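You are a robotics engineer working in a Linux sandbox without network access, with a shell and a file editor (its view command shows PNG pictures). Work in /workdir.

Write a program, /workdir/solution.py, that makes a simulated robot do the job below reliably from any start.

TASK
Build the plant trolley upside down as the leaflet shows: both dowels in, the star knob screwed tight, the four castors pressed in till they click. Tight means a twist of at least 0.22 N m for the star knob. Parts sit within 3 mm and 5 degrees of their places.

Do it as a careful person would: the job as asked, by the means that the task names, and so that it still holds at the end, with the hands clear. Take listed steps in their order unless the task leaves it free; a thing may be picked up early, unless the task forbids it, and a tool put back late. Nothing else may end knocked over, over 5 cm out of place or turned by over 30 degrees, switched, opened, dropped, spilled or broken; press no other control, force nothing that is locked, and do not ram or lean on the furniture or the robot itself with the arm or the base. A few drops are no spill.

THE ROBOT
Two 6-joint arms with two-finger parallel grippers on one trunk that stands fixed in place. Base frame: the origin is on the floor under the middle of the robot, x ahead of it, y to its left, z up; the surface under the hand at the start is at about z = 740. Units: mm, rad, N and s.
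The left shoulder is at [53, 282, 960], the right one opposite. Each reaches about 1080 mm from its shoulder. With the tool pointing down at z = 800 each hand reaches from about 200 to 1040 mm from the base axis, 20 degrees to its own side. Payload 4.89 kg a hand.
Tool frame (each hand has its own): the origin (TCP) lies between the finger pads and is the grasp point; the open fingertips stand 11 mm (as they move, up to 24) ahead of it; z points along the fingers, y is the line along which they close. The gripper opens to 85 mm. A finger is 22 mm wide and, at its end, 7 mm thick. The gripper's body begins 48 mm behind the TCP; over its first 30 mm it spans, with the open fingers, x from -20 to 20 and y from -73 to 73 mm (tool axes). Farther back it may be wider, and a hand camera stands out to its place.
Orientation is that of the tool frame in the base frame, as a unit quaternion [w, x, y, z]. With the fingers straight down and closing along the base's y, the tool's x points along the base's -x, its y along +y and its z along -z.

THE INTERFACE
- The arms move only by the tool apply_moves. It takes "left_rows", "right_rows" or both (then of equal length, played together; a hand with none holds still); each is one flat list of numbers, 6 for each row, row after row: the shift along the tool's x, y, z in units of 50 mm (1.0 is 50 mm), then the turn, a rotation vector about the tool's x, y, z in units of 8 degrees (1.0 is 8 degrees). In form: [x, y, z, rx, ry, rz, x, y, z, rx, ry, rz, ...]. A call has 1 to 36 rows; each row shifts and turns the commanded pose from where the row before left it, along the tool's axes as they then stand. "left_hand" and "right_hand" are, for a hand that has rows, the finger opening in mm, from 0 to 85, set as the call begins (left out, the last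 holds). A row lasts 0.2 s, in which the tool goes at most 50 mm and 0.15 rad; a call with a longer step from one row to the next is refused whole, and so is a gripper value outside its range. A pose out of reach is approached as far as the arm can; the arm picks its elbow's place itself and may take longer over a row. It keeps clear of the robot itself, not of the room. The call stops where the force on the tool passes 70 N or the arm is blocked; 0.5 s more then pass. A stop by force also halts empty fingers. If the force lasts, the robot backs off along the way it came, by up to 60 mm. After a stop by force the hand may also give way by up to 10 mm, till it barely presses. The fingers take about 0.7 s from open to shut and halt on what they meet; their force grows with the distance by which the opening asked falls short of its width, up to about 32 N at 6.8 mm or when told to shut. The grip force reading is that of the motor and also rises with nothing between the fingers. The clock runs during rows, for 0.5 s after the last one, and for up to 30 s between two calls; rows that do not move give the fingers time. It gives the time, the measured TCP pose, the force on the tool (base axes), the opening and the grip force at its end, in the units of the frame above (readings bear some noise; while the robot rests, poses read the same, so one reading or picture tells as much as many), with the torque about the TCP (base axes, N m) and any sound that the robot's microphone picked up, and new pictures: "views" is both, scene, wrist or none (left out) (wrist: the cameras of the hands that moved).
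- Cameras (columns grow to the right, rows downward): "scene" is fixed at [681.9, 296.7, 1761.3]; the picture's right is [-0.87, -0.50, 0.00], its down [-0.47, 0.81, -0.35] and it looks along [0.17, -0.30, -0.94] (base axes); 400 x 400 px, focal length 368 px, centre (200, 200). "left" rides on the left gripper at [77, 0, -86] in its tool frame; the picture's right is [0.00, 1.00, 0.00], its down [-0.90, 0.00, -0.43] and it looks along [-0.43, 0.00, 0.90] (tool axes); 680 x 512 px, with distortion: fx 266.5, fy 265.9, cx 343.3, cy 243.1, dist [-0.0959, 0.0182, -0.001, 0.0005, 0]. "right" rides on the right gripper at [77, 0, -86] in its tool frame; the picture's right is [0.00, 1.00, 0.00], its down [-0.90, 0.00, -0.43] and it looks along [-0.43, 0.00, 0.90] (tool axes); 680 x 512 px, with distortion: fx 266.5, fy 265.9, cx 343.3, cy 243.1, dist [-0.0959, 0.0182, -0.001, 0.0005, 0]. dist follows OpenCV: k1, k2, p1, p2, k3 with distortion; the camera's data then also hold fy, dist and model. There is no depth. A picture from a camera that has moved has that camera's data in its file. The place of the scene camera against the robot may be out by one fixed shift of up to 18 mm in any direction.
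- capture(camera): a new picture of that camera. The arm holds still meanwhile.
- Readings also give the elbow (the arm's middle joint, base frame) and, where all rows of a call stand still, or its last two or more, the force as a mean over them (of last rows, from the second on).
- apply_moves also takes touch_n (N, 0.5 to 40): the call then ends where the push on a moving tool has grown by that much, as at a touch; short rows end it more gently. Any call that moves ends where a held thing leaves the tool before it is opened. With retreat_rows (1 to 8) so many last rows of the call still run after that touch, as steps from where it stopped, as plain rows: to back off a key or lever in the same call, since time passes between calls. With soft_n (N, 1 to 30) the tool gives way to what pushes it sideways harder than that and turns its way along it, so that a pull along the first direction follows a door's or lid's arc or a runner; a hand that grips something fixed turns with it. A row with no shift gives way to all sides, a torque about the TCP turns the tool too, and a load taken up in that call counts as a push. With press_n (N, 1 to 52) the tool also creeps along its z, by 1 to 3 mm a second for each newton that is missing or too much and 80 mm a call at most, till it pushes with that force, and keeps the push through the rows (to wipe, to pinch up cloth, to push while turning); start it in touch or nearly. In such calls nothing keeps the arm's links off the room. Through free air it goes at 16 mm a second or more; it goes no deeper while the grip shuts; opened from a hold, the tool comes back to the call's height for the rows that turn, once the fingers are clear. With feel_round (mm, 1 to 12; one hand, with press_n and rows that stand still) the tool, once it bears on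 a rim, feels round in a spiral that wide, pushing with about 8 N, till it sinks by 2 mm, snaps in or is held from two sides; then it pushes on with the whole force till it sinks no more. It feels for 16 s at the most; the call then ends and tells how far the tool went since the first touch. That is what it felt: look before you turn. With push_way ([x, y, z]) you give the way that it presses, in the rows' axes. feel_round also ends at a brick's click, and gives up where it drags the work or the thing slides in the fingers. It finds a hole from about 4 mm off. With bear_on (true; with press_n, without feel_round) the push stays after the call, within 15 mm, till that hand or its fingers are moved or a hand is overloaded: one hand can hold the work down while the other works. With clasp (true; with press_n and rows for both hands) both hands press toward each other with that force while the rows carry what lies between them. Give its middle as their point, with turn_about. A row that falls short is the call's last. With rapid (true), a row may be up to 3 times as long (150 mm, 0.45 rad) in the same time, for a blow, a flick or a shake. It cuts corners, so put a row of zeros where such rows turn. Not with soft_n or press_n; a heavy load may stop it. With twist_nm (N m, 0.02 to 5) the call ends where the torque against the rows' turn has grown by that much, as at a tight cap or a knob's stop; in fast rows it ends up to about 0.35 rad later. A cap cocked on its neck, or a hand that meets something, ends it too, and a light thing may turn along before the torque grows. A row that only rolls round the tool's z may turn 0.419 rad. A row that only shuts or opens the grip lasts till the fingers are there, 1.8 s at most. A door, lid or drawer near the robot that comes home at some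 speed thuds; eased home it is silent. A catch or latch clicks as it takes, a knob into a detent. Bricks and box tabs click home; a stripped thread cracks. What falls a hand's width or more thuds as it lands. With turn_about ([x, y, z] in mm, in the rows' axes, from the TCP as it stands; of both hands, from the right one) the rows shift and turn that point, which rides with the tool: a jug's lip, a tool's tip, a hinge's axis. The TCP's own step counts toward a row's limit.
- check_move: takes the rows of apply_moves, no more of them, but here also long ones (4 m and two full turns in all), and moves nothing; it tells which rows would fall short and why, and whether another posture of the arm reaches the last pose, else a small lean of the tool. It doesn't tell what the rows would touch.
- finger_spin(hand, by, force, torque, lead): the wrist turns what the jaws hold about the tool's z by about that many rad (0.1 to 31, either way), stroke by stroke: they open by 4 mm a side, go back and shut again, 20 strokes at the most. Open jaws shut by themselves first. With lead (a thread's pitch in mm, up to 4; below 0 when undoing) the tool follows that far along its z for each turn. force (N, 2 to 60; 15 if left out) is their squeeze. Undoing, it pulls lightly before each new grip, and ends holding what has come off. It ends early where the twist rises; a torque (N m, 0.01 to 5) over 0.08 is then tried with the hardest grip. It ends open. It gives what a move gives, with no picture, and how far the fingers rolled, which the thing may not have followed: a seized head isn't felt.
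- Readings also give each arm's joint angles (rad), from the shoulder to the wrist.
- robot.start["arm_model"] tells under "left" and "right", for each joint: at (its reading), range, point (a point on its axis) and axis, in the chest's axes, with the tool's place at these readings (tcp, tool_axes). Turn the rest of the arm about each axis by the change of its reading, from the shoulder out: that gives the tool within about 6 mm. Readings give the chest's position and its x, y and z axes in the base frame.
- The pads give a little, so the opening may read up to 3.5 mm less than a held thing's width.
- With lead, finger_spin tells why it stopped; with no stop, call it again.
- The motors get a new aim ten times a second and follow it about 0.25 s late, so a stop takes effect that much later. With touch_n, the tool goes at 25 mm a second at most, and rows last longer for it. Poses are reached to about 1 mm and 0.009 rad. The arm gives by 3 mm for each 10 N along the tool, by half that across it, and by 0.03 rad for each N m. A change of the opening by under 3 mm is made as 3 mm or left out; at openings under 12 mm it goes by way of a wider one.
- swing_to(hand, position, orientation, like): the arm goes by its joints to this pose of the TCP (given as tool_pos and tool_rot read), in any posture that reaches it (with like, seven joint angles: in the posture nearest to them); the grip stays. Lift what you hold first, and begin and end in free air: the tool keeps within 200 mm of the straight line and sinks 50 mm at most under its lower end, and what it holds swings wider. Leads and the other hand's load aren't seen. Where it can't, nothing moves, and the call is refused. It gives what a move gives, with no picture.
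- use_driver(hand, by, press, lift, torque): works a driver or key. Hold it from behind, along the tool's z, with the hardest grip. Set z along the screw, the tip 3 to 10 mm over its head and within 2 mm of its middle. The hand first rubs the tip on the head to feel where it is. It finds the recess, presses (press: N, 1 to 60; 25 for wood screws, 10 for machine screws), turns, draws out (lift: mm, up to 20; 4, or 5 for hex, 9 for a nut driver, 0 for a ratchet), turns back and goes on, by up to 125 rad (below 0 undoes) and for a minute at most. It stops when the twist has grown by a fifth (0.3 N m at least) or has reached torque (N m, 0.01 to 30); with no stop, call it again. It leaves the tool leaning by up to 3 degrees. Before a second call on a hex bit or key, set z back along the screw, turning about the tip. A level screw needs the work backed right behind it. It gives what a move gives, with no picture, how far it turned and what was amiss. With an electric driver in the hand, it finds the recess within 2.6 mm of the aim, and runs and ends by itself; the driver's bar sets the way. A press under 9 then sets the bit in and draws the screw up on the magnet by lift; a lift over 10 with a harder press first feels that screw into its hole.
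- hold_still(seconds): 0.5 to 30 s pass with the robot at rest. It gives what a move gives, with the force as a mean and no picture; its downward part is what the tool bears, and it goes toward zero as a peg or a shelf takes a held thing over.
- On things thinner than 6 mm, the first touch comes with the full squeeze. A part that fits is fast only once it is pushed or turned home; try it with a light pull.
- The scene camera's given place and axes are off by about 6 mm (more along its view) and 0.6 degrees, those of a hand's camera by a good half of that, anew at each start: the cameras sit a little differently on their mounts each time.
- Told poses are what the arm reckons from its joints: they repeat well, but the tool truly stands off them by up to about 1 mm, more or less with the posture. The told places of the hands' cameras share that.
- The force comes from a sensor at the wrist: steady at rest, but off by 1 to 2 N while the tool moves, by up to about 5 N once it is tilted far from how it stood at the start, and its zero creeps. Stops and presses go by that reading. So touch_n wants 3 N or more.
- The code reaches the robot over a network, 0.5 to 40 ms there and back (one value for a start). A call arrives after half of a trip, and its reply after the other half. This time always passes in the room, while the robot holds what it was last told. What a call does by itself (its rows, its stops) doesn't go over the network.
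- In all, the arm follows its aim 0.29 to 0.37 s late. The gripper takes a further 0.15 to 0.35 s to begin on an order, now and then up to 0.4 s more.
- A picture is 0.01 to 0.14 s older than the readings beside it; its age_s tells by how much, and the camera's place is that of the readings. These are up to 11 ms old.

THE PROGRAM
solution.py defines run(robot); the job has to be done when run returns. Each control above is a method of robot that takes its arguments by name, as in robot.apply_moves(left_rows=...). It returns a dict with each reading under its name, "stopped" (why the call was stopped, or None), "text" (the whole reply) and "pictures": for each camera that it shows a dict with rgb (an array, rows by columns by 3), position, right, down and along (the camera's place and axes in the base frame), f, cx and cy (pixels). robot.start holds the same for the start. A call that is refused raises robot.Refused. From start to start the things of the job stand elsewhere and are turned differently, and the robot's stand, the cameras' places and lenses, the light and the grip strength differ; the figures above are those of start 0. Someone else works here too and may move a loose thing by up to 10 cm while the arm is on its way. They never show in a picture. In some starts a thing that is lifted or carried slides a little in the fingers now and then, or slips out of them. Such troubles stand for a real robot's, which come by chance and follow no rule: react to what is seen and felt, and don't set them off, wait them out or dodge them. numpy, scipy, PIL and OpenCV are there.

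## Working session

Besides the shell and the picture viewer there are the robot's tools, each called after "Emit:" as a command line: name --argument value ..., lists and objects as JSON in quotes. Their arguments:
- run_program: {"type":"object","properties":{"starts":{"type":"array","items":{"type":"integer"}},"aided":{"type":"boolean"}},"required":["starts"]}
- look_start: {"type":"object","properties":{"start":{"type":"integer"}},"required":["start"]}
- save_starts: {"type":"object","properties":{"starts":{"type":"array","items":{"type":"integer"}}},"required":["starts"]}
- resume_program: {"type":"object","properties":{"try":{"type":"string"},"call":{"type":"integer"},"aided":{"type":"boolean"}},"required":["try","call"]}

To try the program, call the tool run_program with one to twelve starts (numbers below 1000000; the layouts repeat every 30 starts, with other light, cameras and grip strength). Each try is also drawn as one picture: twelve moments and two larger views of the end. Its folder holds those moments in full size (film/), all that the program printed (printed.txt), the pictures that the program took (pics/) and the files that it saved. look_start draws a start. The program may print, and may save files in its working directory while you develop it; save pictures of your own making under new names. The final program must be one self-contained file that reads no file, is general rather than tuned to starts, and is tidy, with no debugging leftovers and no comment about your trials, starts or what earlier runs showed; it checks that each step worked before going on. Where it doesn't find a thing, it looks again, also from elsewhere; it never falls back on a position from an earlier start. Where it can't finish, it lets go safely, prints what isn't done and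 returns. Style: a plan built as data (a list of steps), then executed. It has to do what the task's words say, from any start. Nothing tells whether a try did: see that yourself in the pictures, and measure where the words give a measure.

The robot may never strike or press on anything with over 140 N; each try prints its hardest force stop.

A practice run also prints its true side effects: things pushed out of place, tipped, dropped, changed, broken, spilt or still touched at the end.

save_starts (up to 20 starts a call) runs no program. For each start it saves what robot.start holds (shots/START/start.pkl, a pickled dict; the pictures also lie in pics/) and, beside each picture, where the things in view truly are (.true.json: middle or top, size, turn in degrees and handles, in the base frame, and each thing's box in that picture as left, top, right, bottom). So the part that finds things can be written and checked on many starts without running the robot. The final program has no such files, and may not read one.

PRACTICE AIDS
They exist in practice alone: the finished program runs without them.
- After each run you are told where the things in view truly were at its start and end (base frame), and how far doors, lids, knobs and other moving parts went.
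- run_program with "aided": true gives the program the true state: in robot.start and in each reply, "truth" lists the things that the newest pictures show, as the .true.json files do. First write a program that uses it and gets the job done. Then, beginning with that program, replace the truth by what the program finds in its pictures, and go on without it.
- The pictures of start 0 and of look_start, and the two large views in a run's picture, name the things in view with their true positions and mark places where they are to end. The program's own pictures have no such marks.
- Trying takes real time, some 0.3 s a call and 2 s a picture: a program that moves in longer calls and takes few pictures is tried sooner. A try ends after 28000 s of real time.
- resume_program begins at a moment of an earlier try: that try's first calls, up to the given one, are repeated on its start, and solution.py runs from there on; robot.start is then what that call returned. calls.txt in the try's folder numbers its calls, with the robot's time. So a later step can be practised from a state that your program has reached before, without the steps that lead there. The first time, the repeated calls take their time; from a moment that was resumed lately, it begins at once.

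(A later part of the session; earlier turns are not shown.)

View /tmp/m0.png

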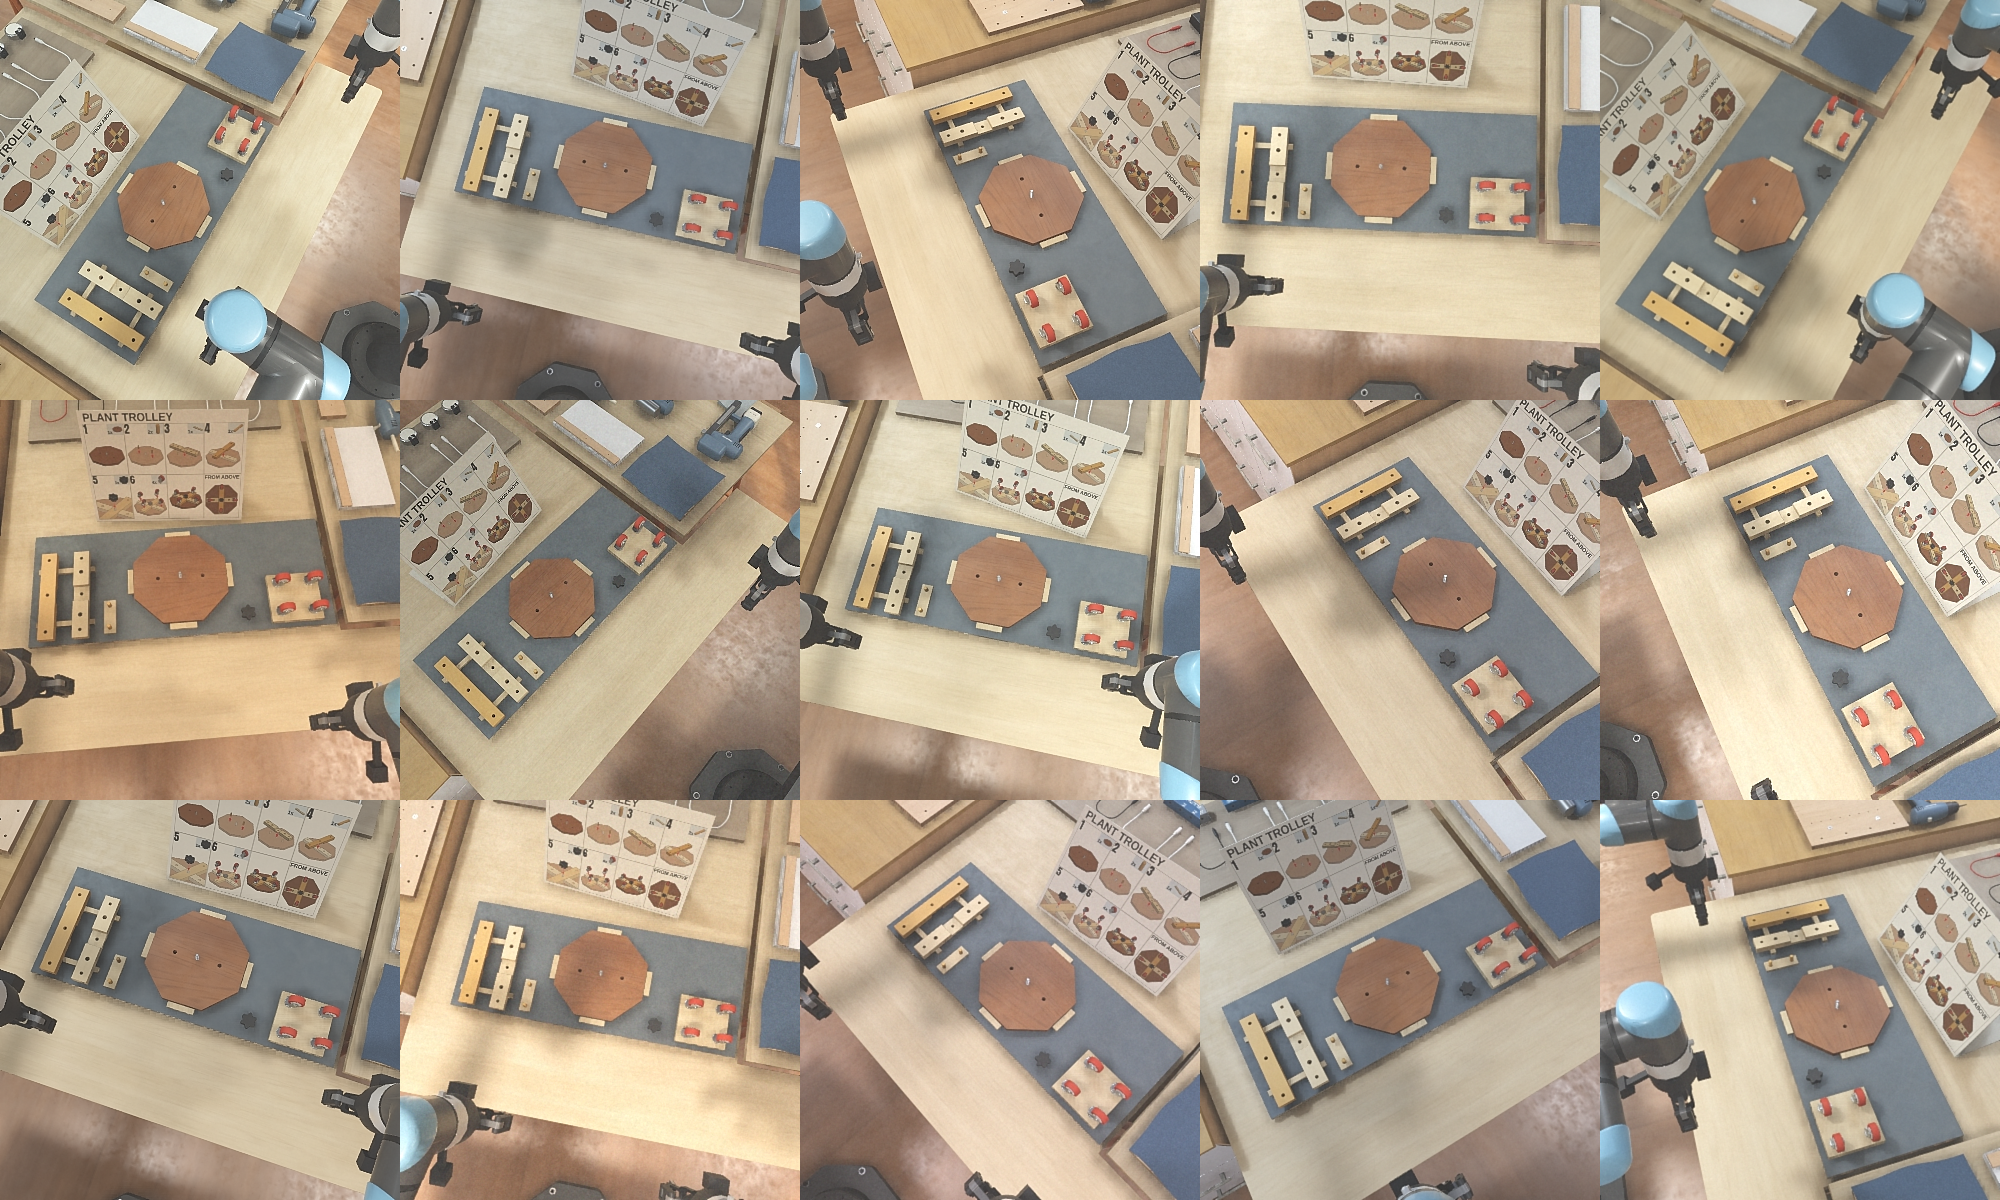

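```bash
cd /workdir; grep -o '{"name": "trolley[^}]*}' shots/14/pics/*.true.json shots/21/pics/*.true.json; cat shots/*/pics/*.true.json | grep -o '"name": "[^"]*"' | sort | uniq -c; python3 -c "
import pickle,numpy as np,cv2
im=pickle.load(open(f'shots/5/start.pkl','rb'))['pictures']['scene']['rgb']
cv2.imwrite('/tmp/a.png',cv2.resize(im[:260,:,::-1],None,fx=4,fy=4,interpolation=cv2.INTER_CUBIC))
ims=[pickle.load(open(f'shots/{s}/start.pkl','rb'))['pictures']['left']['rgb'] for s in range(9)]
m=np.vstack([np.hstack(ims[r*3:r*3+3]) for r in range(3)])
cv2.imwrite(f'/tmp/m.png',m[:,:,::-1])
"
```

```text
shots/14/pics/000_left.true.json:{"name": "trolley deck", "centre": [965.0, 40.0, 776.0], "size": [250.0, 250.0, 42.0], "yaw": -90.0, "tilt": 0, "foot_top_z": [755.0, 797.0], "box": [161, 277, 310, 387]}
shots/14/pics/000_left.true.json:{"name": "trolley kit board", "centre": [965.0, 40.0, 756.0], "size": [800.0, 320.0, 32.0], "yaw": -90.0, "tilt": 0, "foot_top_z": [740.0, 772.0], "box": [3, 252, 479, 388]}
shots/14/pics/000_right.true.json:{"name": "trolley deck", "centre": [965.0, 40.0, 776.0], "size": [250.0, 250.0, 42.0], "yaw": -90.0, "tilt": 0, "foot_top_z": [755.0, 797.0], "box": [420, 316, 550, 407]}
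shots/14/pics/000_right.true.json:{"name": "trolley kit board", "centre": [965.0, 40.0, 756.0], "size": [800.0, 320.0, 32.0], "yaw": -90.0, "tilt": 0, "foot_top_z": [740.0, 772.0], "box": [285, 293, 687, 410]}
shots/14/pics/000_scene.true.json:{"name": "trolley deck", "centre": [965.0, 40.0, 776.0], "size": [250.0, 250.0, 42.0], "yaw": -90.0, "tilt": 0, "foot_top_z": [755.0, 797.0], "box": [185, 167, 290, 256]}
shots/14/pics/000_scene.true.json:{"name": "trolley kit board", "centre": [965.0, 40.0, 756.0], "size": [800.0, 320.0, 32.0], "yaw": -90.0, "tilt": 0, "foot_top_z": [740.0, 772.0], "box": [141, 94, 364, 379]}
shots/21/pics/000_left.true.json:{"name": "trolley deck", "centre": [965.0, 40.0, 776.0], "size": [250.0, 250.0, 42.0], "yaw": -90.0, "tilt": 0, "foot_top_z": [755.0, 797.0], "box": [164, 285, 311, 393]}
shots/21/pics/000_left.true.json:{"name": "trolley kit board", "centre": [965.0, 40.0, 756.0], "size": [800.0, 320.0, 32.0], "yaw": -90.0, "tilt": 0, "foot_top_z": [740.0, 772.0], "box": [7, 261, 479, 395]}
shots/21/pics/000_right.true.json:{"name": "trolley deck", "centre": [965.0, 40.0, 776.0], "size": [250.0, 250.0, 42.0], "yaw": -90.0, "tilt": 0, "foot_top_z": [755.0, 797.0], "box": [498, 281, 638, 375]}
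shots/21/pics/000_right.true.json:{"name": "trolley kit board", "centre": [965.0, 40.0, 756.0], "size": [800.0, 320.0, 32.0], "yaw": -90.0, "tilt": 0, "foot_top_z": [740.0, 772.0], "box": [340, 259, 707, 400]}
shots/21/pics/000_scene.true.json:{"name": "trolley deck", "centre": [965.0, 40.0, 776.0], "size": [250.0, 250.0, 42.0], "yaw": -90.0, "tilt": 0, "foot_top_z": [755.0, 797.0], "box": [124, 155, 214, 239]}
shots/21/pics/000_scene.true.json:{"name": "trolley kit board", "centre": [965.0, 40.0, 756.0], "size": [800.0, 320.0, 32.0], "yaw": -90.0, "tilt": 0, "foot_top_z": [740.0, 772.0], "box": [24, 79, 303, 341]}
    180 "name": "locating dowel"
     90 "name": "lower batten"
     24 "name": "seat cover"
     90 "name": "star knob"
    360 "name": "stem castor"
     24 "name": "stool seat board"
     15 "name": "trolley deck"
      6 "name": "trolley kit board"
     90 "name": "upper batten"
```

View /tmp/a.png

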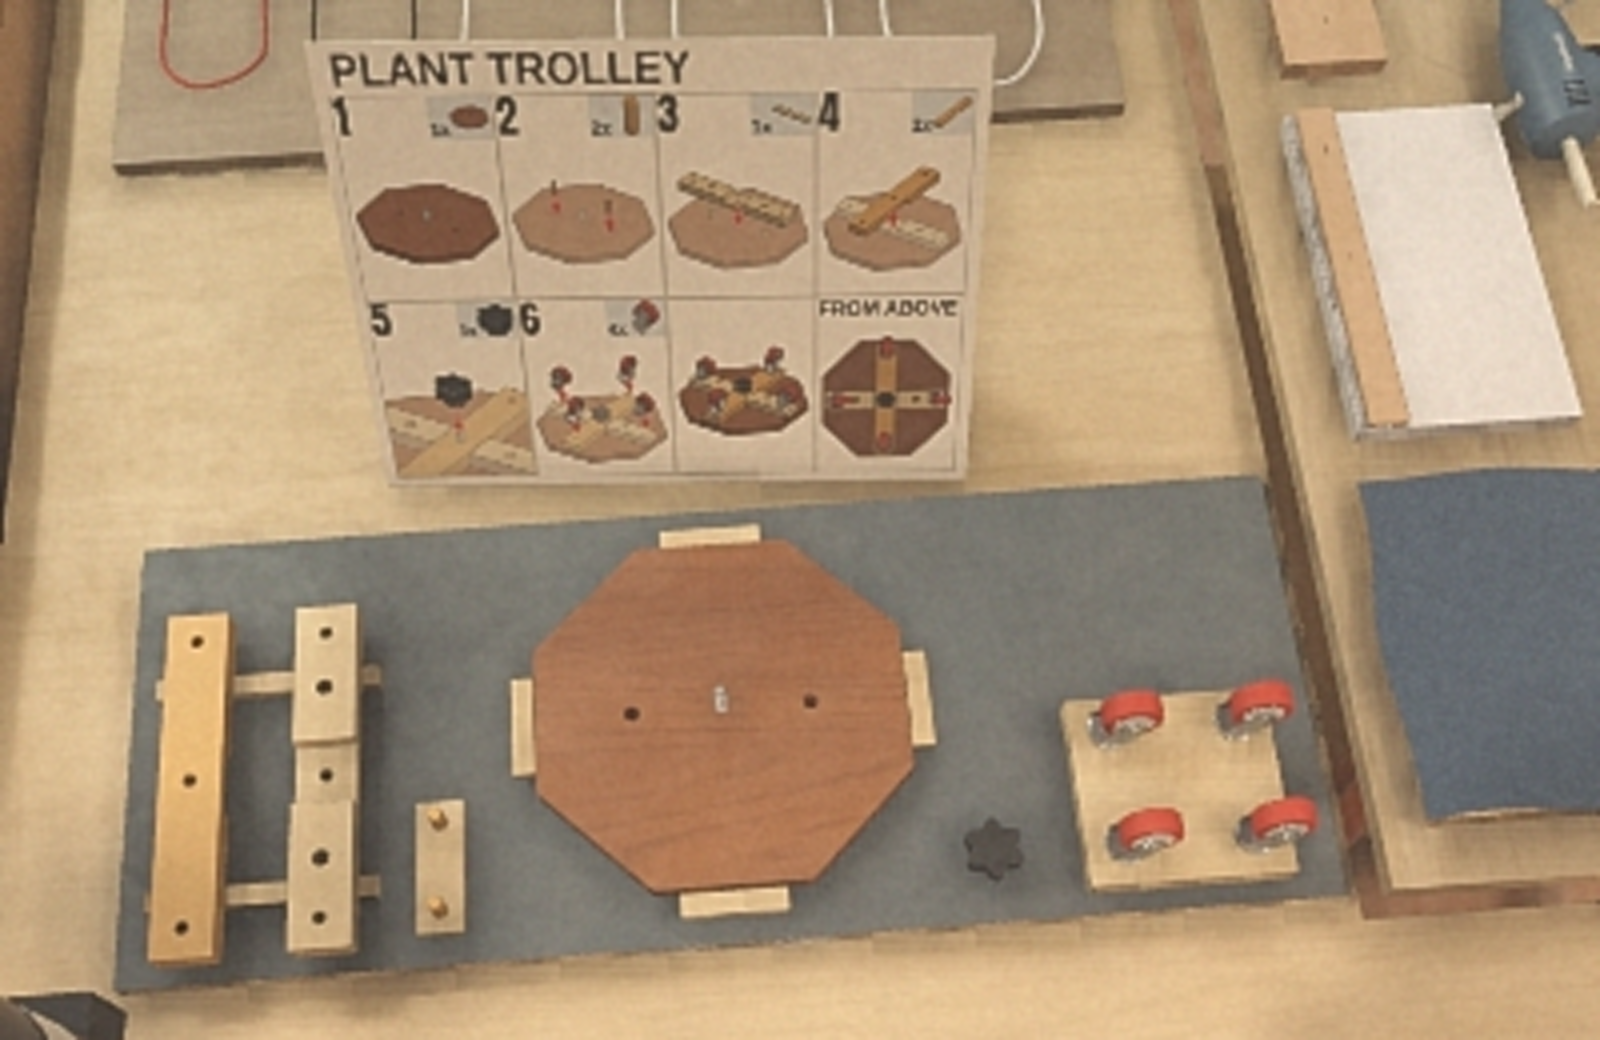

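View /tmp/m.png

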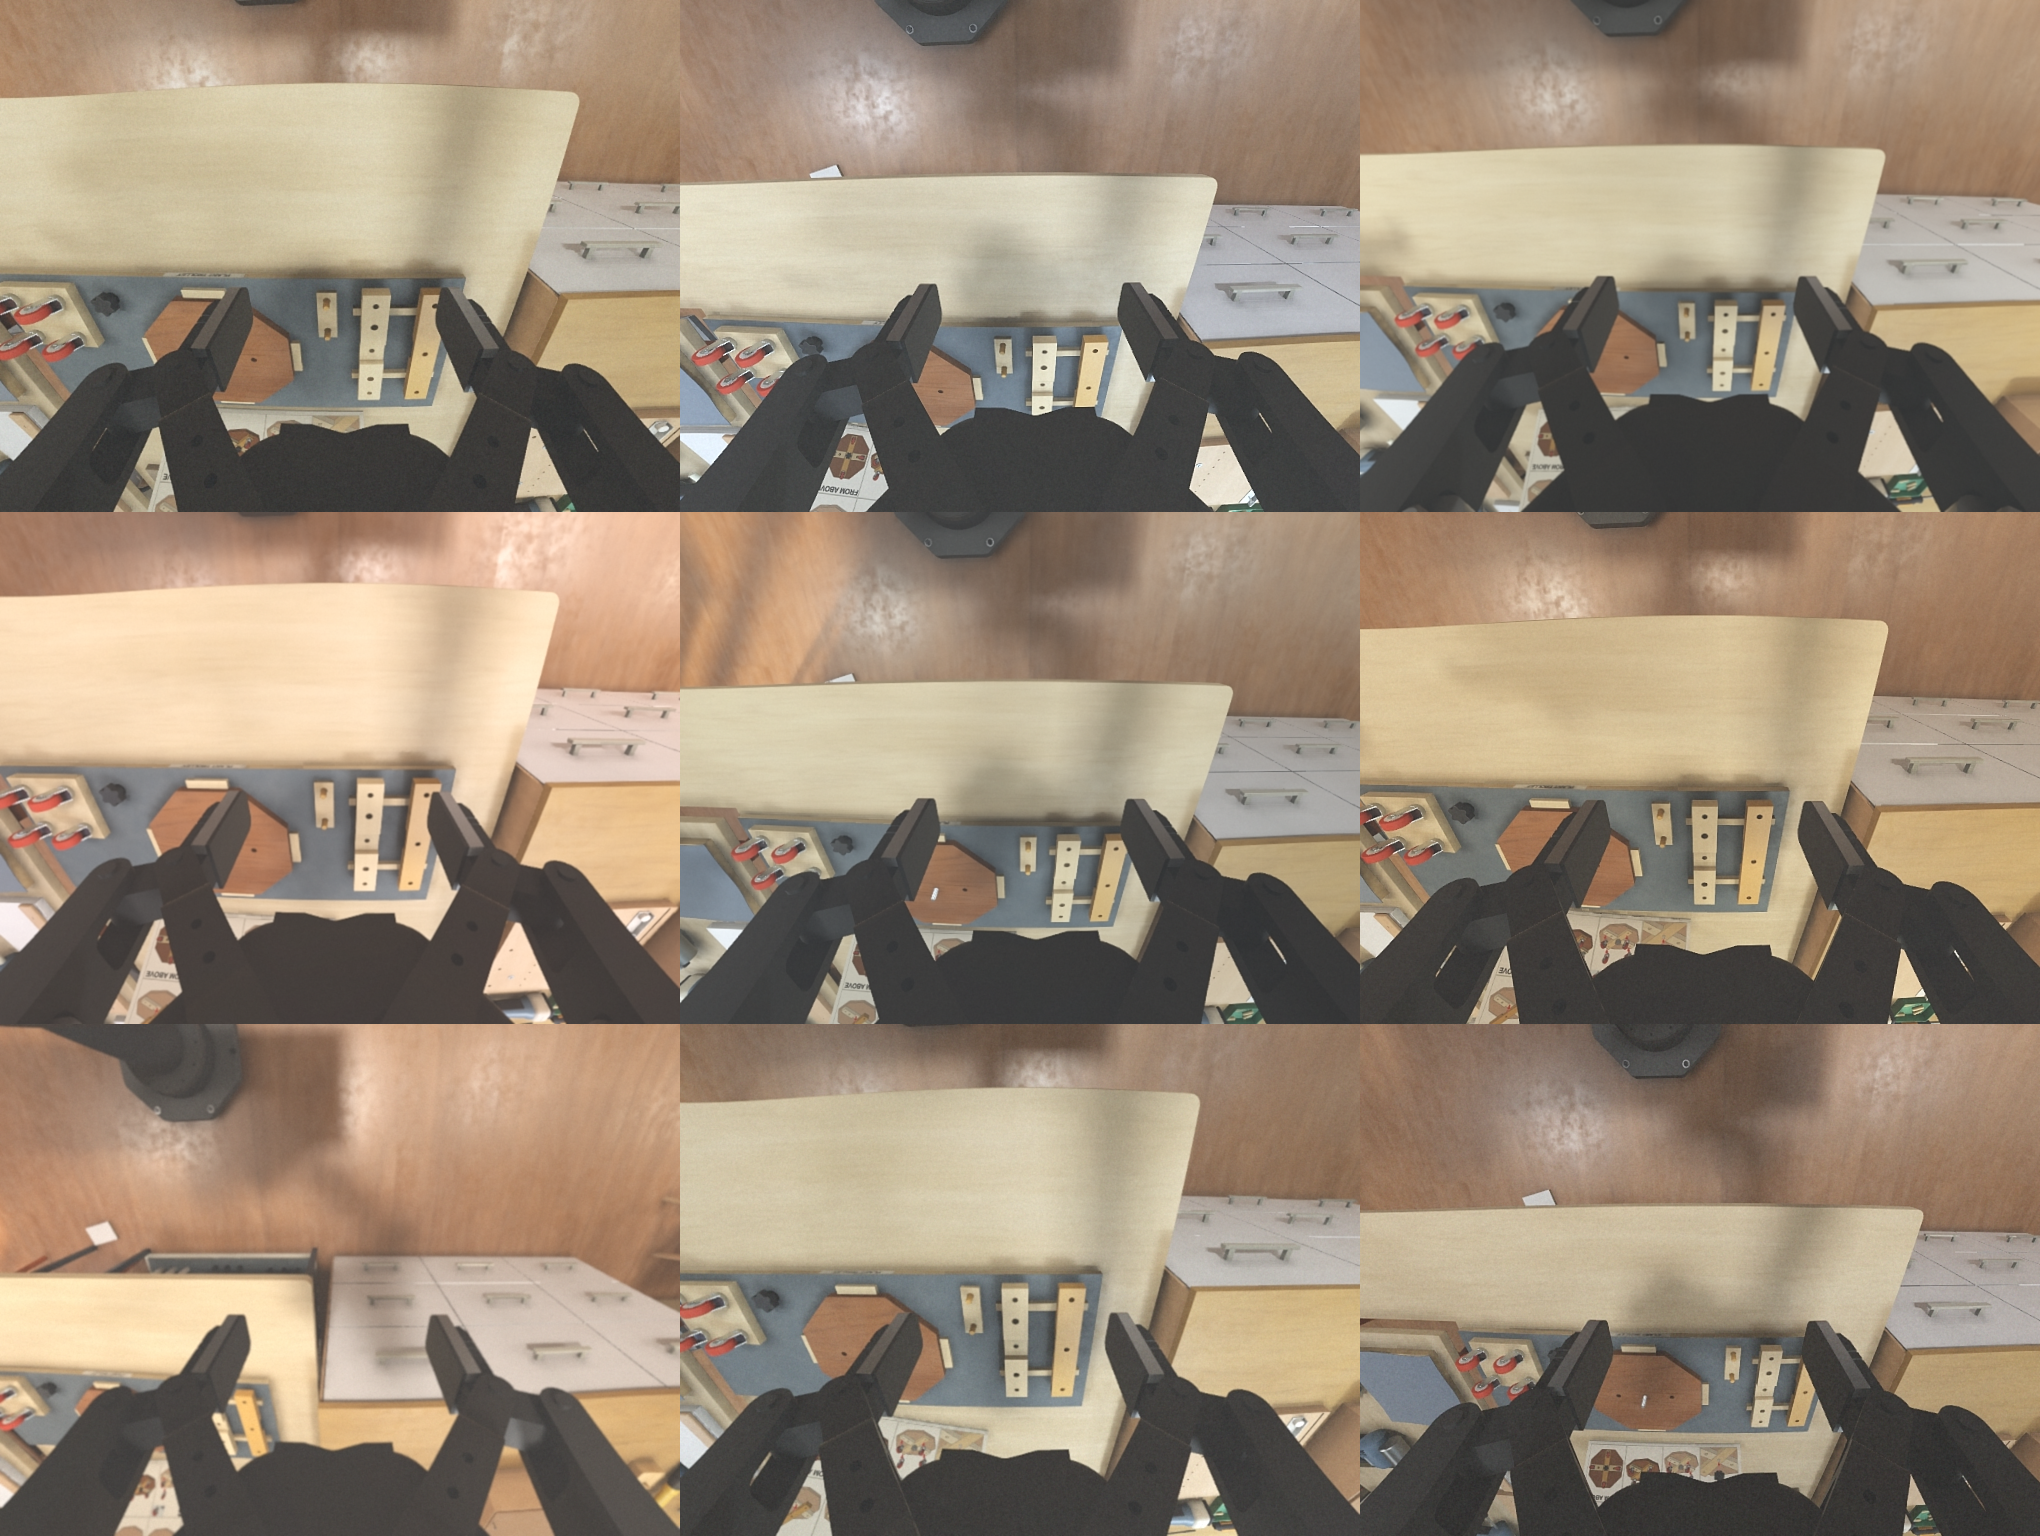

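```bash
cd /workdir; cat > kin.py <<'E'
import numpy as np,pickle
from scipy.spatial.transform import Rotation as Rot
from scipy.optimize import least_squares
d=pickle.load(open('shots/0/start.pkl','rb'))
AM=d['arm_model'];CH=np.array([0,0,960.])
def fk(h,q,pts=False):
    m=AM[h];R=np.eye(3);t=np.zeros(3);P=[]
    for i in range(7):
        a=np.array(m['axis'][i]);p=np.array(m['point'][i])
        P.append(R@p+t+CH)
        if not a.any():continue
        Ri=Rot.from_rotvec(a/np.linalg.norm(a)*(q[i]-m['at'][i])).as_matrix()
        t=t+R@(p-Ri@p);R=R@Ri
    r=(R@np.array(m['tcp'])+t+CH,R@np.array(m['tool_axes']).T)
    return r+(P,) if pts else r
def ik(h,p,R,q0=None):
    q0=np.array(AM[h]['at'] if q0 is None else q0);idx=[0,1,3,4,5,6]
    lo=np.array(AM[h]['range'])[idx,0];hi=np.array(AM[h]['range'])[idx,1]
    def f(x):
        q=q0.copy();q[idx]=x;a,B=fk(h,q)
        return np.r_[a-p,1000*Rot.from_matrix(B@R.T).as_rotvec()]
    s=least_squares(f,np.clip(q0[idx],lo+1e-4,hi-1e-4),bounds=(lo,hi),max_nfev=60)
    q=q0.copy();q[idx]=s.x
    return q,np.linalg.norm(s.fun)
DOWN=np.diag([-1.,1,-1])
def ori(az,tilt,roll=0):
    return Rot.from_euler('ZY',[az,-tilt],degrees=True).as_matrix()@DOWN@Rot.from_euler('z',roll,degrees=True).as_matrix()
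if __name__=='__main__':
    T={'dowel1':(840,230,778),'dowel2':(900,230,778),'lowbat':(935,302,776),'upbat':(935,388,776),'knob':(850,-130,770),'c1':(845,-224,803),'c2':(925,-224,803),'c3':(845,-309,803),'c4':(925,-309,803),
     'hL':(965,100,785),'hR':(965,-20,785),'ctr':(965,40,800),'kL':(965,140,825),'kR':(965,-60,825),'kN':(865,40,825),'kF':(1065,40,825)}
    for n,p in T.items():
        s=f'{n:7s}'
        for h in ['left','right']:
            sh=np.array([60,420 if h=='left' else -420]);v=np.array(p[:2])-sh;az0=np.degrees(np.arctan2(v[1],v[0]))
            for az in [az0,0]:
              for t in range(0,91,3):
                q,e=ik(h,np.array(p,float),ori(az,t))
                if e<0.5 and q[3]>0.35:break
              s+=f' | {h[0]} az {az:5.0f} tilt {t:3d} q3 {q[3]:.2f}'
        print(s)
E
time python3 kin.py
```

```text
dowel1  | l az   -14 tilt   0 q3 1.11 | l az     0 tilt   0 q3 1.11 | r az    40 tilt  30 q3 0.44 | r az     0 tilt  48 q3 0.37
dowel2  | l az   -13 tilt   0 q3 0.80 | l az     0 tilt   0 q3 0.80 | r az    38 tilt  90 q3 0.03 | r az     0 tilt  90 q3 0.03
lowbat  | l az    -8 tilt   0 q3 0.65 | l az     0 tilt   0 q3 0.65 | r az    40 tilt  90 q3 0.03 | r az     0 tilt  90 q3 0.03
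upbat   | l az    -2 tilt   0 q3 0.70 | l az     0 tilt   0 q3 0.70 | r az    43 tilt  90 q3 0.03 | r az     0 tilt  90 q3 0.03
knob    | l az   -35 tilt  15 q3 0.48 | l az     0 tilt  18 q3 0.45 | r az    20 tilt   0 q3 0.92 | r az     0 tilt   0 q3 0.92
c1      | l az   -39 tilt  30 q3 0.44 | l az     0 tilt  45 q3 0.38 | r az    14 tilt   0 q3 1.07 | r az     0 tilt   0 q3 1.07
c2      | l az   -37 tilt  90 q3 0.03 | l az     0 tilt  90 q3 0.03 | r az    13 tilt   0 q3 0.59 | r az     0 tilt   0 q3 0.59
c3      | l az   -43 tilt  90 q3 0.03 | l az     0 tilt  90 q3 0.03 | r az     8 tilt   0 q3 1.15 | r az     0 tilt   0 q3 1.15
c4      | l az   -40 tilt  90 q3 0.03 | l az     0 tilt  90 q3 0.03 | r az     7 tilt   0 q3 0.71 | r az     0 tilt   0 q3 0.71
hL      | l az   -19 tilt  12 q3 0.37 | l az     0 tilt  15 q3 0.47 | r az    30 tilt  42 q3 0.42 | r az     0 tilt  90 q3 0.03
hR      | l az   -26 tilt  27 q3 0.44 | l az     0 tilt  30 q3 0.40 | r az    24 tilt  21 q3 0.42 | r az     0 tilt  24 q3 0.43
ctr     | l az   -23 tilt  18 q3 0.38 | l az     0 tilt  21 q3 0.42 | r az    27 tilt  30 q3 0.44 | r az     0 tilt  33 q3 0.36
kL      | l az   -17 tilt  12 q3 0.48 | l az     0 tilt  12 q3 0.46 | r az    32 tilt  54 q3 0.38 | r az     0 tilt  90 q3 0.03
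kR      | l az   -28 tilt  33 q3 0.43 | l az     0 tilt  39 q3 0.38 | r az    22 tilt  18 q3 0.45 | r az     0 tilt  18 q3 0.38
kN      | l az   -25 tilt   0 q3 0.54 | l az     0 tilt   0 q3 0.54 | r az    30 tilt   6 q3 0.43 | r az     0 tilt   6 q3 0.39
kF      | l az   -21 tilt  90 q3 0.03 | l az     0 tilt  90 q3 0.03 | r az    25 tilt  90 q3 0.03 | r az     0 tilt  90 q3 0.03
real	0m33.311s
user	0m33.136s
sys	0m0.182s
```

```bash
mkdir -p /workdir/dev && cd /workdir && cat > dev/base.py <<'E'
import numpy as np, cv2, pickle
from scipy.spatial.transform import Rotation as Rot
np.set_printoptions(precision=2,suppress=True,linewidth=170)
DOWN=np.diag([-1.,1,-1]); UP=np.array([0,0,1.])
def rv(v): return Rot.from_rotvec(v).as_matrix()
def vr(R): return Rot.from_matrix(R).as_rotvec()
def ori(az,tilt,roll=180):
    return Rot.from_euler('ZY',[az,-tilt],degrees=True).as_matrix()@DOWN@Rot.from_euler('z',roll,degrees=True).as_matrix()
def quat(R):
    x,y,z,w=Rot.from_matrix(R).as_quat(); return [w,x,y,z]
IDX=[0,1,3,4,5,6]
class Arm:
    def __init__(s,robot,h,model,log):
        s.r=robot;s.h=h;s.m=model;s.log=log
        s.take(robot.start); s.cp,s.cR=s.p.copy(),s.R.copy()
    def take(s,o):
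        h=s.h;s.o=o
        s.p=np.array(o[h+'_tool_pos'],float);w,x,y,z=o[h+'_tool_rot'];s.R=Rot.from_quat([x,y,z,w]).as_matrix()
        s.q=np.array(o[h+'_joint angles']);s.F=np.array(o[h+'_contact_force']);s.T=np.array(o[h+'_ft_torque']);s.gap=o[h+'_finger_gap'];s.gf=o[h+'_grip_force']
    def fk(s,q):
        m=s.m;R=np.eye(3);t=np.array([0,0,960.]);A=[];P=[]
        for i in IDX:
            a=np.array(m['axis'][i]);p=np.array(m['point'][i]);A.append(R@a);P.append(R@p+t)
            Ri=rv(a/np.linalg.norm(a)*(q[i]-m['at'][i]));t=t+R@(p-Ri@p);R=R@Ri
        return R@np.array(m['tcp'])+t,R@np.array(m['tool_axes']).T,np.array(A),np.array(P)
    def ik(s,p,R,q0):
        q=np.array(q0,float)
        for it in range(60):
            a,B,A,P=s.fk(q);e=np.r_[p-a,300*vr(R@B.T)]
            if np.linalg.norm(e)<0.05:return q
            J=np.vstack([np.cross(A,a-P).T,300*A.T]);dq=np.linalg.solve(J.T@J+10*np.eye(6),J.T@e)
            q[IDX]+=dq*min(1,0.4/abs(dq).max());q[3]=max(q[3],0.05)
        return None
    def rows(s,p,R,step=45,ang=0.14,n=None):
        w=vr(s.cR.T@R);n=n or max(1,int(np.ceil(max(np.linalg.norm(p-s.cp)/step,np.linalg.norm(w)/ang))))
        out=[]
        for i in range(n):
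            Ri=s.cR@rv(w*i/n);out.append(np.r_[Ri.T@(p-s.cp)/n/50,np.degrees(w/n)/8])
        return out
    def call(s,rows,grip=None,**k):
        a={s.h+'_rows':[float(x) for r in rows for x in r]}
        if grip is not None:a[s.h+'_hand']=float(grip)
        o=s.r.apply_moves(**a,**k);s.take(o);return o
    def go(s,p,R=None,grip=None,step=45,ang=0.14,n=None,still=0,**k):
        p=np.array(p,float);R=s.cR if R is None else R
        rows=s.rows(p,R,step,ang,n)+[np.zeros(6)]*still
        for i in range(0,len(rows),36):
            o=s.call(rows[i:i+36],grip,**k)
            if o['stopped']:break
        s.cp,s.cR=p,R
        if o['stopped'] or 'press_n' in k: s.cp,s.cR=s.p.copy(),s.R.copy()
        s.say('go');return o
    def say(s,tag):
        print(f"{s.o['clock']:6.1f} {s.h[0]} {tag} p{s.p} e{s.p-s.cp} er{np.degrees(vr(s.R@s.cR.T))} F{s.F} T{s.T} gap {s.gap} gf {s.gf} q{s.q[[3,5,6]]}",s.o['stopped'] or '')
    def swing(s,p,R,q6):
        p=np.array(p,float);q0=np.array(s.m['at']);q0[6]=q6
        q=s.ik(p,R,q0);print('like',q)
        o=s.r.swing_to(hand=s.h,position=[float(x) for x in p],orientation=[float(x) for x in quat(R)],like=[float(x) for x in q]);s.take(o);s.cp,s.cR=p,R;s.say('swing')
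    def shot(s,name,cam=None):
        o=s.r.capture(camera=cam or s.h);pic=o['pictures'][cam or s.h]
        s.log.append(dict(name=name,hand=s.h,pic=pic,o={k:v for k,v in o.items() if k!='pictures'}));return pic
def setup(robot):
    log=[];M=robot.start.get('arm_model') or MODEL
    return Arm(robot,'left',M['left'],log),Arm(robot,'right',M['right'],log),log
E
python3 - <<'E'
import pickle
d=pickle.load(open('/workdir/shots/0/start.pkl','rb'))
open('/workdir/dev/base.py','a').write('MODEL='+repr(d['arm_model'])+'\n')
E
cat > dev/e1.py <<'E'
def run(robot):
    L,Rr,log=setup(robot)
    try:
        L.swing([850,250,1000],ori(-35,30),2.6); print(L.o['text'])
        L.shot('over')
        L.go([880,250,900],ori(-35,30));L.shot('batt')
        L.go([930,330,880],ori(-35,30));L.shot('batt2')
        L.go([840,250,830],ori(-35,35));L.shot('dowel')
        L.go([930,90,900],ori(-35,35));L.shot('deck')
        L.go([930,70,835],ori(-35,35));L.shot('deck2')
        L.go([950,130,950],ori(-22,70));L.shot('leaf')
        L.go([1010,130,950],ori(-22,75));L.shot('leaf2')
        L.go([800,130,950],ori(-35,70))
        L.go([780,130,830],ori(-35,70));L.shot('side')
        L.go([780,250,950],ori(-35,30))
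        Rr.swing([800,-250,1000],ori(35,30),-2.6)
        Rr.shot('over')
        Rr.go([860,-280,880],ori(35,30));Rr.shot('cast')
        Rr.go([830,-150,850],ori(35,30));Rr.shot('knob')
        Rr.go([780,-250,950],ori(20,70))
        Rr.go([740,-250,830],ori(20,70));Rr.shot('side')
        Rr.go([700,-250,950],ori(20,70))
    finally:
        pickle.dump(log,open('log.pkl','wb'))
E
cat dev/base.py dev/e1.py > solution.py
python3 - <<'E'
import sys;sys.path.insert(0,'/workdir')
from solution import *
class R: start=pickle.load(open('/workdir/shots/0/start.pkl','rb'))
L,Rr,_=setup(R)
for A,q6,ps in [(L,2.6,[([850,250,1000],ori(-35,30)),([930,330,880],ori(-35,30)),([930,70,835],ori(-35,35)),([950,130,950],ori(-22,70)),([1010,130,950],ori(-22,75)),([780,130,830],ori(-35,70))]),(Rr,-2.6,[([800,-250,1000],ori(35,30)),([860,-280,880],ori(35,30)),([830,-150,850],ori(35,30)),([740,-250,830],ori(20,70))])]:
    for p,R_ in ps:
        q0=np.array(A.m['at']);q0[6]=q6
        print(A.h,p,A.ik(np.array(p,float),R_,q0))
E
```

```text
left [850, 250, 1000] [-0.05  0.58  0.    1.38  2.39  1.26  2.55]
left [930, 330, 880] [-0.15  0.86  0.    1.21  2.46  1.22  2.45]
left [930, 70, 835] [0.18 1.04 0.   1.05 2.66 1.33 2.78]
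left [950, 130, 950] [0.1  1.   0.   1.26 3.47 1.31 3.04]
left [1010, 130, 950] [0.09 1.17 0.   0.97 3.44 1.29 3.06]
left [780, 130, 830] [0.05 1.01 0.   1.76 3.94 1.05 2.93]
right [800, -250, 1000] [-0.05  0.47  0.    1.56  2.45  1.26 -3.74]
right [860, -280, 880] [-0.09  0.72  0.    1.47  2.61  1.24 -3.77]
right [830, -150, 850] [ 0.1   0.77  0.    1.49  2.73  1.32 -3.6 ]
right [740, -250, 830] [-0.09  0.96  0.    2.    4.15  1.16 -3.3 ]
```

```bash
cd /workdir && sed -i 's/ori(-22,/ori(-32,/g; s/,-2.6)/,2.6)/; s/ori(20,70)/ori(30,70)/g' dev/e1.py && cat dev/base.py dev/e1.py > solution.py
```

```text
(no output)
```

Emit:
run_program --starts '[0]'

```text
start 0: the program ran to its end; ended at 30 s after 30 calls; force stops 0; side effects: none; picture: runs/004_start0/film.png
truly, at the start (base frame, mm): lower batten middle [935.0, 302.0, 774.0], turned 0.0 degrees; upper batten middle [935.0, 388.0, 774.0], turned 0.0 degrees; locating dowel middle [840.0, 230.0, 768.0], turned -90.0 degrees; locating dowel middle [900.0, 230.0, 768.0], turned -90.0 degrees; star knob middle [850.0, -130.0, 766.0], turned 0.0 degrees; stem castor middle [845.0, -224.0, 790.0], turned -90.0 degrees; stem castor middle [845.0, -309.0, 790.0], turned -90.0 degrees; stem castor middle [925.0, -224.0, 790.0], turned -90.0 degrees; stem castor middle [925.0, -309.0, 790.0], turned -90.0 degrees; seat cover middle [962.0, -519.0, 798.0], its own corners [[832.0, -636.0, 799.0], [1080.0, -641.0, 799.0], [1087.0, -409.0, 799.0], [839.0, -404.0, 799.0]], 100% lying open; stool seat board middle [960.0, -520.0, 789.0], turned 0.0 degrees; trolley deck middle [965.0, 40.0, 776.0], turned -90.0 degrees
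truly, at the end (base frame, mm): lower batten middle [935.0, 302.0, 774.0], turned 0.0 degrees; upper batten middle [935.0, 388.0, 774.0], turned 0.0 degrees; locating dowel middle [840.0, 230.0, 768.0], turned -90.0 degrees; locating dowel middle [900.0, 230.0, 768.0], turned -90.0 degrees; star knob middle [850.0, -130.0, 766.0], turned 0.0 degrees; stem castor middle [845.0, -224.0, 790.0], turned -90.0 degrees; stem castor middle [845.0, -309.0, 790.0], turned -90.0 degrees; stem castor middle [925.0, -224.0, 790.0], turned -90.0 degrees; stem castor middle [925.0, -309.0, 790.0], turned -90.0 degrees; trolley deck middle [965.0, 40.0, 776.0], turned -90.0 degrees; trolley kit board middle [965.0, 40.0, 756.0], turned -90.0 degrees; seat cover middle [962.0, -519.0, 798.0], its own corners [[832.0, -636.0, 799.0], [1080.0, -641.0, 799.0], [1087.0, -409.0, 799.0], [839.0, -404.0, 799.0]], 100% lying open; stool seat board middle [960.0, -520.0, 789.0], turned 0.0 degrees
position: [-0.1, 0.1, 960.0]
chest axes: [[1.0, 0.0, 0.0], [0.0, 1.0, 0.0], [0.0, 0.0, 1.0]]
   5.0 l go p[879.4 249.7 900.1] e[-0.6 -0.3  0.1] er[-0.14  0.02  0.01] F[-0.2 -0.4  1.3] T[ 0.14  0.04 -0.02] gap 85.2 gf 0.0 q[1.37 1.26 2.55] 
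   6.4 l go p[930.1 330.1 879.5] e[ 0.1  0.1 -0.5] er[-0.22  0.04 -0.12] F[-0.1 -0.6  1. ] T[ 0.16  0.03 -0.02] gap 85.2 gf 0.0 q[1.2  1.22 2.45] 
   7.7 l go p[839.  249.9 829.9] e[-1.  -0.1 -0.1] er[ 0.36 -0.12  0.11] F[ 0.  -0.6  0.3] T[ 0.13  0.03 -0.02] gap 85.2 gf 0.1 q[1.6  1.21 2.56] 
   9.4 l go p[929.3  90.  899.4] e[-0.7  0.  -0.6] er[ 0.01  0.22 -0.05] F[-0.5 -0.7  0.5] T[ 0.16 -0.04  0.02] gap 85.2 gf 0.1 q[1.06 1.31 2.76] 
  10.6 l go p[928.8  70.  834.6] e[-1.2  0.  -0.4] er[-0.13  0.15 -0.07] F[ 0.  -1.2  1.2] T[0.26 0.08 0.04] gap 85.2 gf 0.0 q[1.05 1.32 2.78] 
  12.3 l go p[949.4 129.7 949.5] e[-0.6 -0.3 -0.5] er[ 0.04  0.16 -0.18] F[-0.2  0.  -0.1] T[ 0.12 -0.12 -0.06] gap 85.2 gf 0.1 q[1.24 1.09 2.95] 
  13.4 l go p[1008.8  129.5  950.2] e[-1.2 -0.5  0.2] er[ 0.11  0.2  -0.32] F[-0.1 -1.6  0.6] T[ 0.23 -0.01  0.11] gap 85.2 gf 0.1 q[0.94 1.07 2.99] 
  15.2 l go p[799.4 130.  950.4] e[-0.6  0.   0.4] er[ 0.08 -0.14  0.13] F[-0.7 -0.6  0.4] T[ 0.17 -0.07  0.06] gap 85.2 gf 0.0 q[1.76 1.04 2.93] 
  16.5 l go p[779.  129.6 829.7] e[-1.  -0.4 -0.3] er[-0.01 -0.01 -0.1 ] F[ 0.4 -0.3  0.4] T[ 0.18  0.02 -0.06] gap 85.2 gf 0.1 q[1.77 1.04 2.93] 
  18.2 l go p[779.9 250.2 950.2] e[-0.1  0.2  0.2] er[-0.13 -0.25 -0.32] F[ 0.3 -1.5  0.3] T[0.23 0.02 0.02] gap 85.2 gf 0.0 q[1.68 1.25 2.54] 
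like [-0.05  0.47  0.    1.56  2.45  1.26  2.55]
  22.1 r swing p[ 800.1 -249.7  999.8] e[ 0.1  0.3 -0.2] er[ 0.04 -0.01 -0.04] F[-0.5  0.6  0.4] T[-0.13 -0.1  -0.06] gap 85.2 gf 0.1 q[1.56 1.26 2.55] 
  23.7 r go p[ 860.1 -279.8  880. ] e[0.1 0.2 0. ] er[ 0.01 -0.02  0.07] F[-0.3  0.7  0.7] T[-0.16 -0.05 -0.06] gap 85.2 gf 0.1 q[1.47 1.24 2.51] 
  25.2 r go p[ 829.7 -149.9  850.2] e[-0.3  0.1  0.2] er[-0.17 -0.08 -0.09] F[-0.3  0.7  0.5] T[-0.14 -0.08 -0.05] gap 85.2 gf 0.1 q[1.49 1.33 2.69] 
  27.1 r go p[ 779.8 -249.4  950.4] e[-0.2  0.6  0.4] er[-0.3   0.07  0.09] F[0.1 2.5 0.6] T[-0.24  0.03 -0.27] gap 85.2 gf 0.0 q[1.93 0.94 2.87] 
  28.4 r go p[ 739.9 -249.8  830.1] e[-0.1  0.2  0.1] er[-0.25 -0.08  0.09] F[0.3 2.2 0.9] T[-0.25  0.05 -0.21] gap 85.2 gf 0.0 q[1.99 0.93 2.86] 
  29.7 r go p[ 699.3 -249.5  949.8] e[-0.7  0.5 -0.2] er[-0.27  0.08  0.24] F[0.2 2.5 0.9] T[-0.27  0.03 -0.28] gap 85.2 gf 0.1 q[2.17 0.92 2.85]
```

```bash
cd /workdir && ls runs/004_start0 runs/004_start0/pics; head -22 runs/004_start0/printed.txt; cat > dev/mont.py <<'E'
import sys,pickle,numpy as np,cv2
log=pickle.load(open(sys.argv[1]+'/log.pkl','rb'));idx=[int(x) for x in sys.argv[3:]] or range(len(log));nc=int(sys.argv[2])
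ims=[]
for i in idx:
    im=cv2.resize(log[i]['pic']['rgb'][:,:,::-1],(680,512)).copy();cv2.putText(im,f"{i} {log[i]['name']}",(5,20),0,0.6,(0,255,0),2);ims.append(im)
while len(ims)%nc:ims.append(ims[0]*0)
cv2.imwrite('/tmp/m.png',np.vstack([np.hstack(ims[i:i+nc]) for i in range(0,len(ims),nc)]))
E
python3 dev/mont.py runs/004_start0 3
```

```text
runs/004_start0:
calls.txt
film
film.png
log.pkl
pics
printed.txt
solution.py

runs/004_start0/pics:
000_left.json
000_left.png
000_right.json
000_right.png
000_scene.json
000_scene.png
002_left.json
002_left.png
005_left.json
005_left.png
007_left.json
007_left.png
009_left.json
009_left.png
011_left.json
011_left.png
014_left.json
014_left.png
016_left.json
016_left.png
018_left.json
018_left.png
022_left.json
022_left.png
026_right.json
026_right.png
028_right.json
028_right.png
030_right.json
030_right.png
034_right.json
034_right.png
like [-0.05  0.58  0.    1.38  2.39  1.26  2.55]
   3.7 l swing p[849.9 249.6 999.9] e[-0.1 -0.4 -0.1] er[-0.17  0.03  0.12] F[-0.9 -1.5  0.6] T[ 0.24 -0.1   0.09] gap 85.2 gf 0.0 q[1.38 1.26 2.55] 
clock: 3.7
left_tool_pos: [849.9, 249.6, 999.9]
left_tool_rot: [0.079, 0.921, -0.289, 0.247]
left_contact_force: [-0.9, -1.5, 0.6]
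left_ft_torque: [0.24, -0.1, 0.09]
left_finger_gap: 85.2
left_grip_force: 0.0
left_joint angles: [-0.049, 0.576, 0.0, 1.384, 2.388, 1.257, 2.552]
left_elbow: [290.8, 424.0, 1316.9]
right_tool_pos: [657.1, -383.5, 1023.5]
right_tool_rot: [0.0, 0.0, 1.0, -0.001]
right_contact_force: [-0.4, 0.0, -0.1]
right_ft_torque: [0.0, -0.05, 0.0]
right_finger_gap: 85.2
right_grip_force: 0.1
right_joint angles: [-0.164, 0.251, 0.0, 1.593, 1.847, 1.573, -0.164]
right_elbow: [165.0, -430.0, 1372.0]
chest position: [-0.1, 0.1, 960.0]
chest axes: [[1.0, 0.0, 0.0], [0.0, 1.0, 0.0], [0.0, 0.0, 1.0]]
   5.0 l go p[879.4 249.7 900.1] e[-0.6 -0.3  0.1] er[-0.14  0.02  0.01] F[-0.2 -0.4  1.3] T[ 0.14  0.04 -0.02] gap 85.2 gf 0.0 q[1.37 1.26 2.55] 
```

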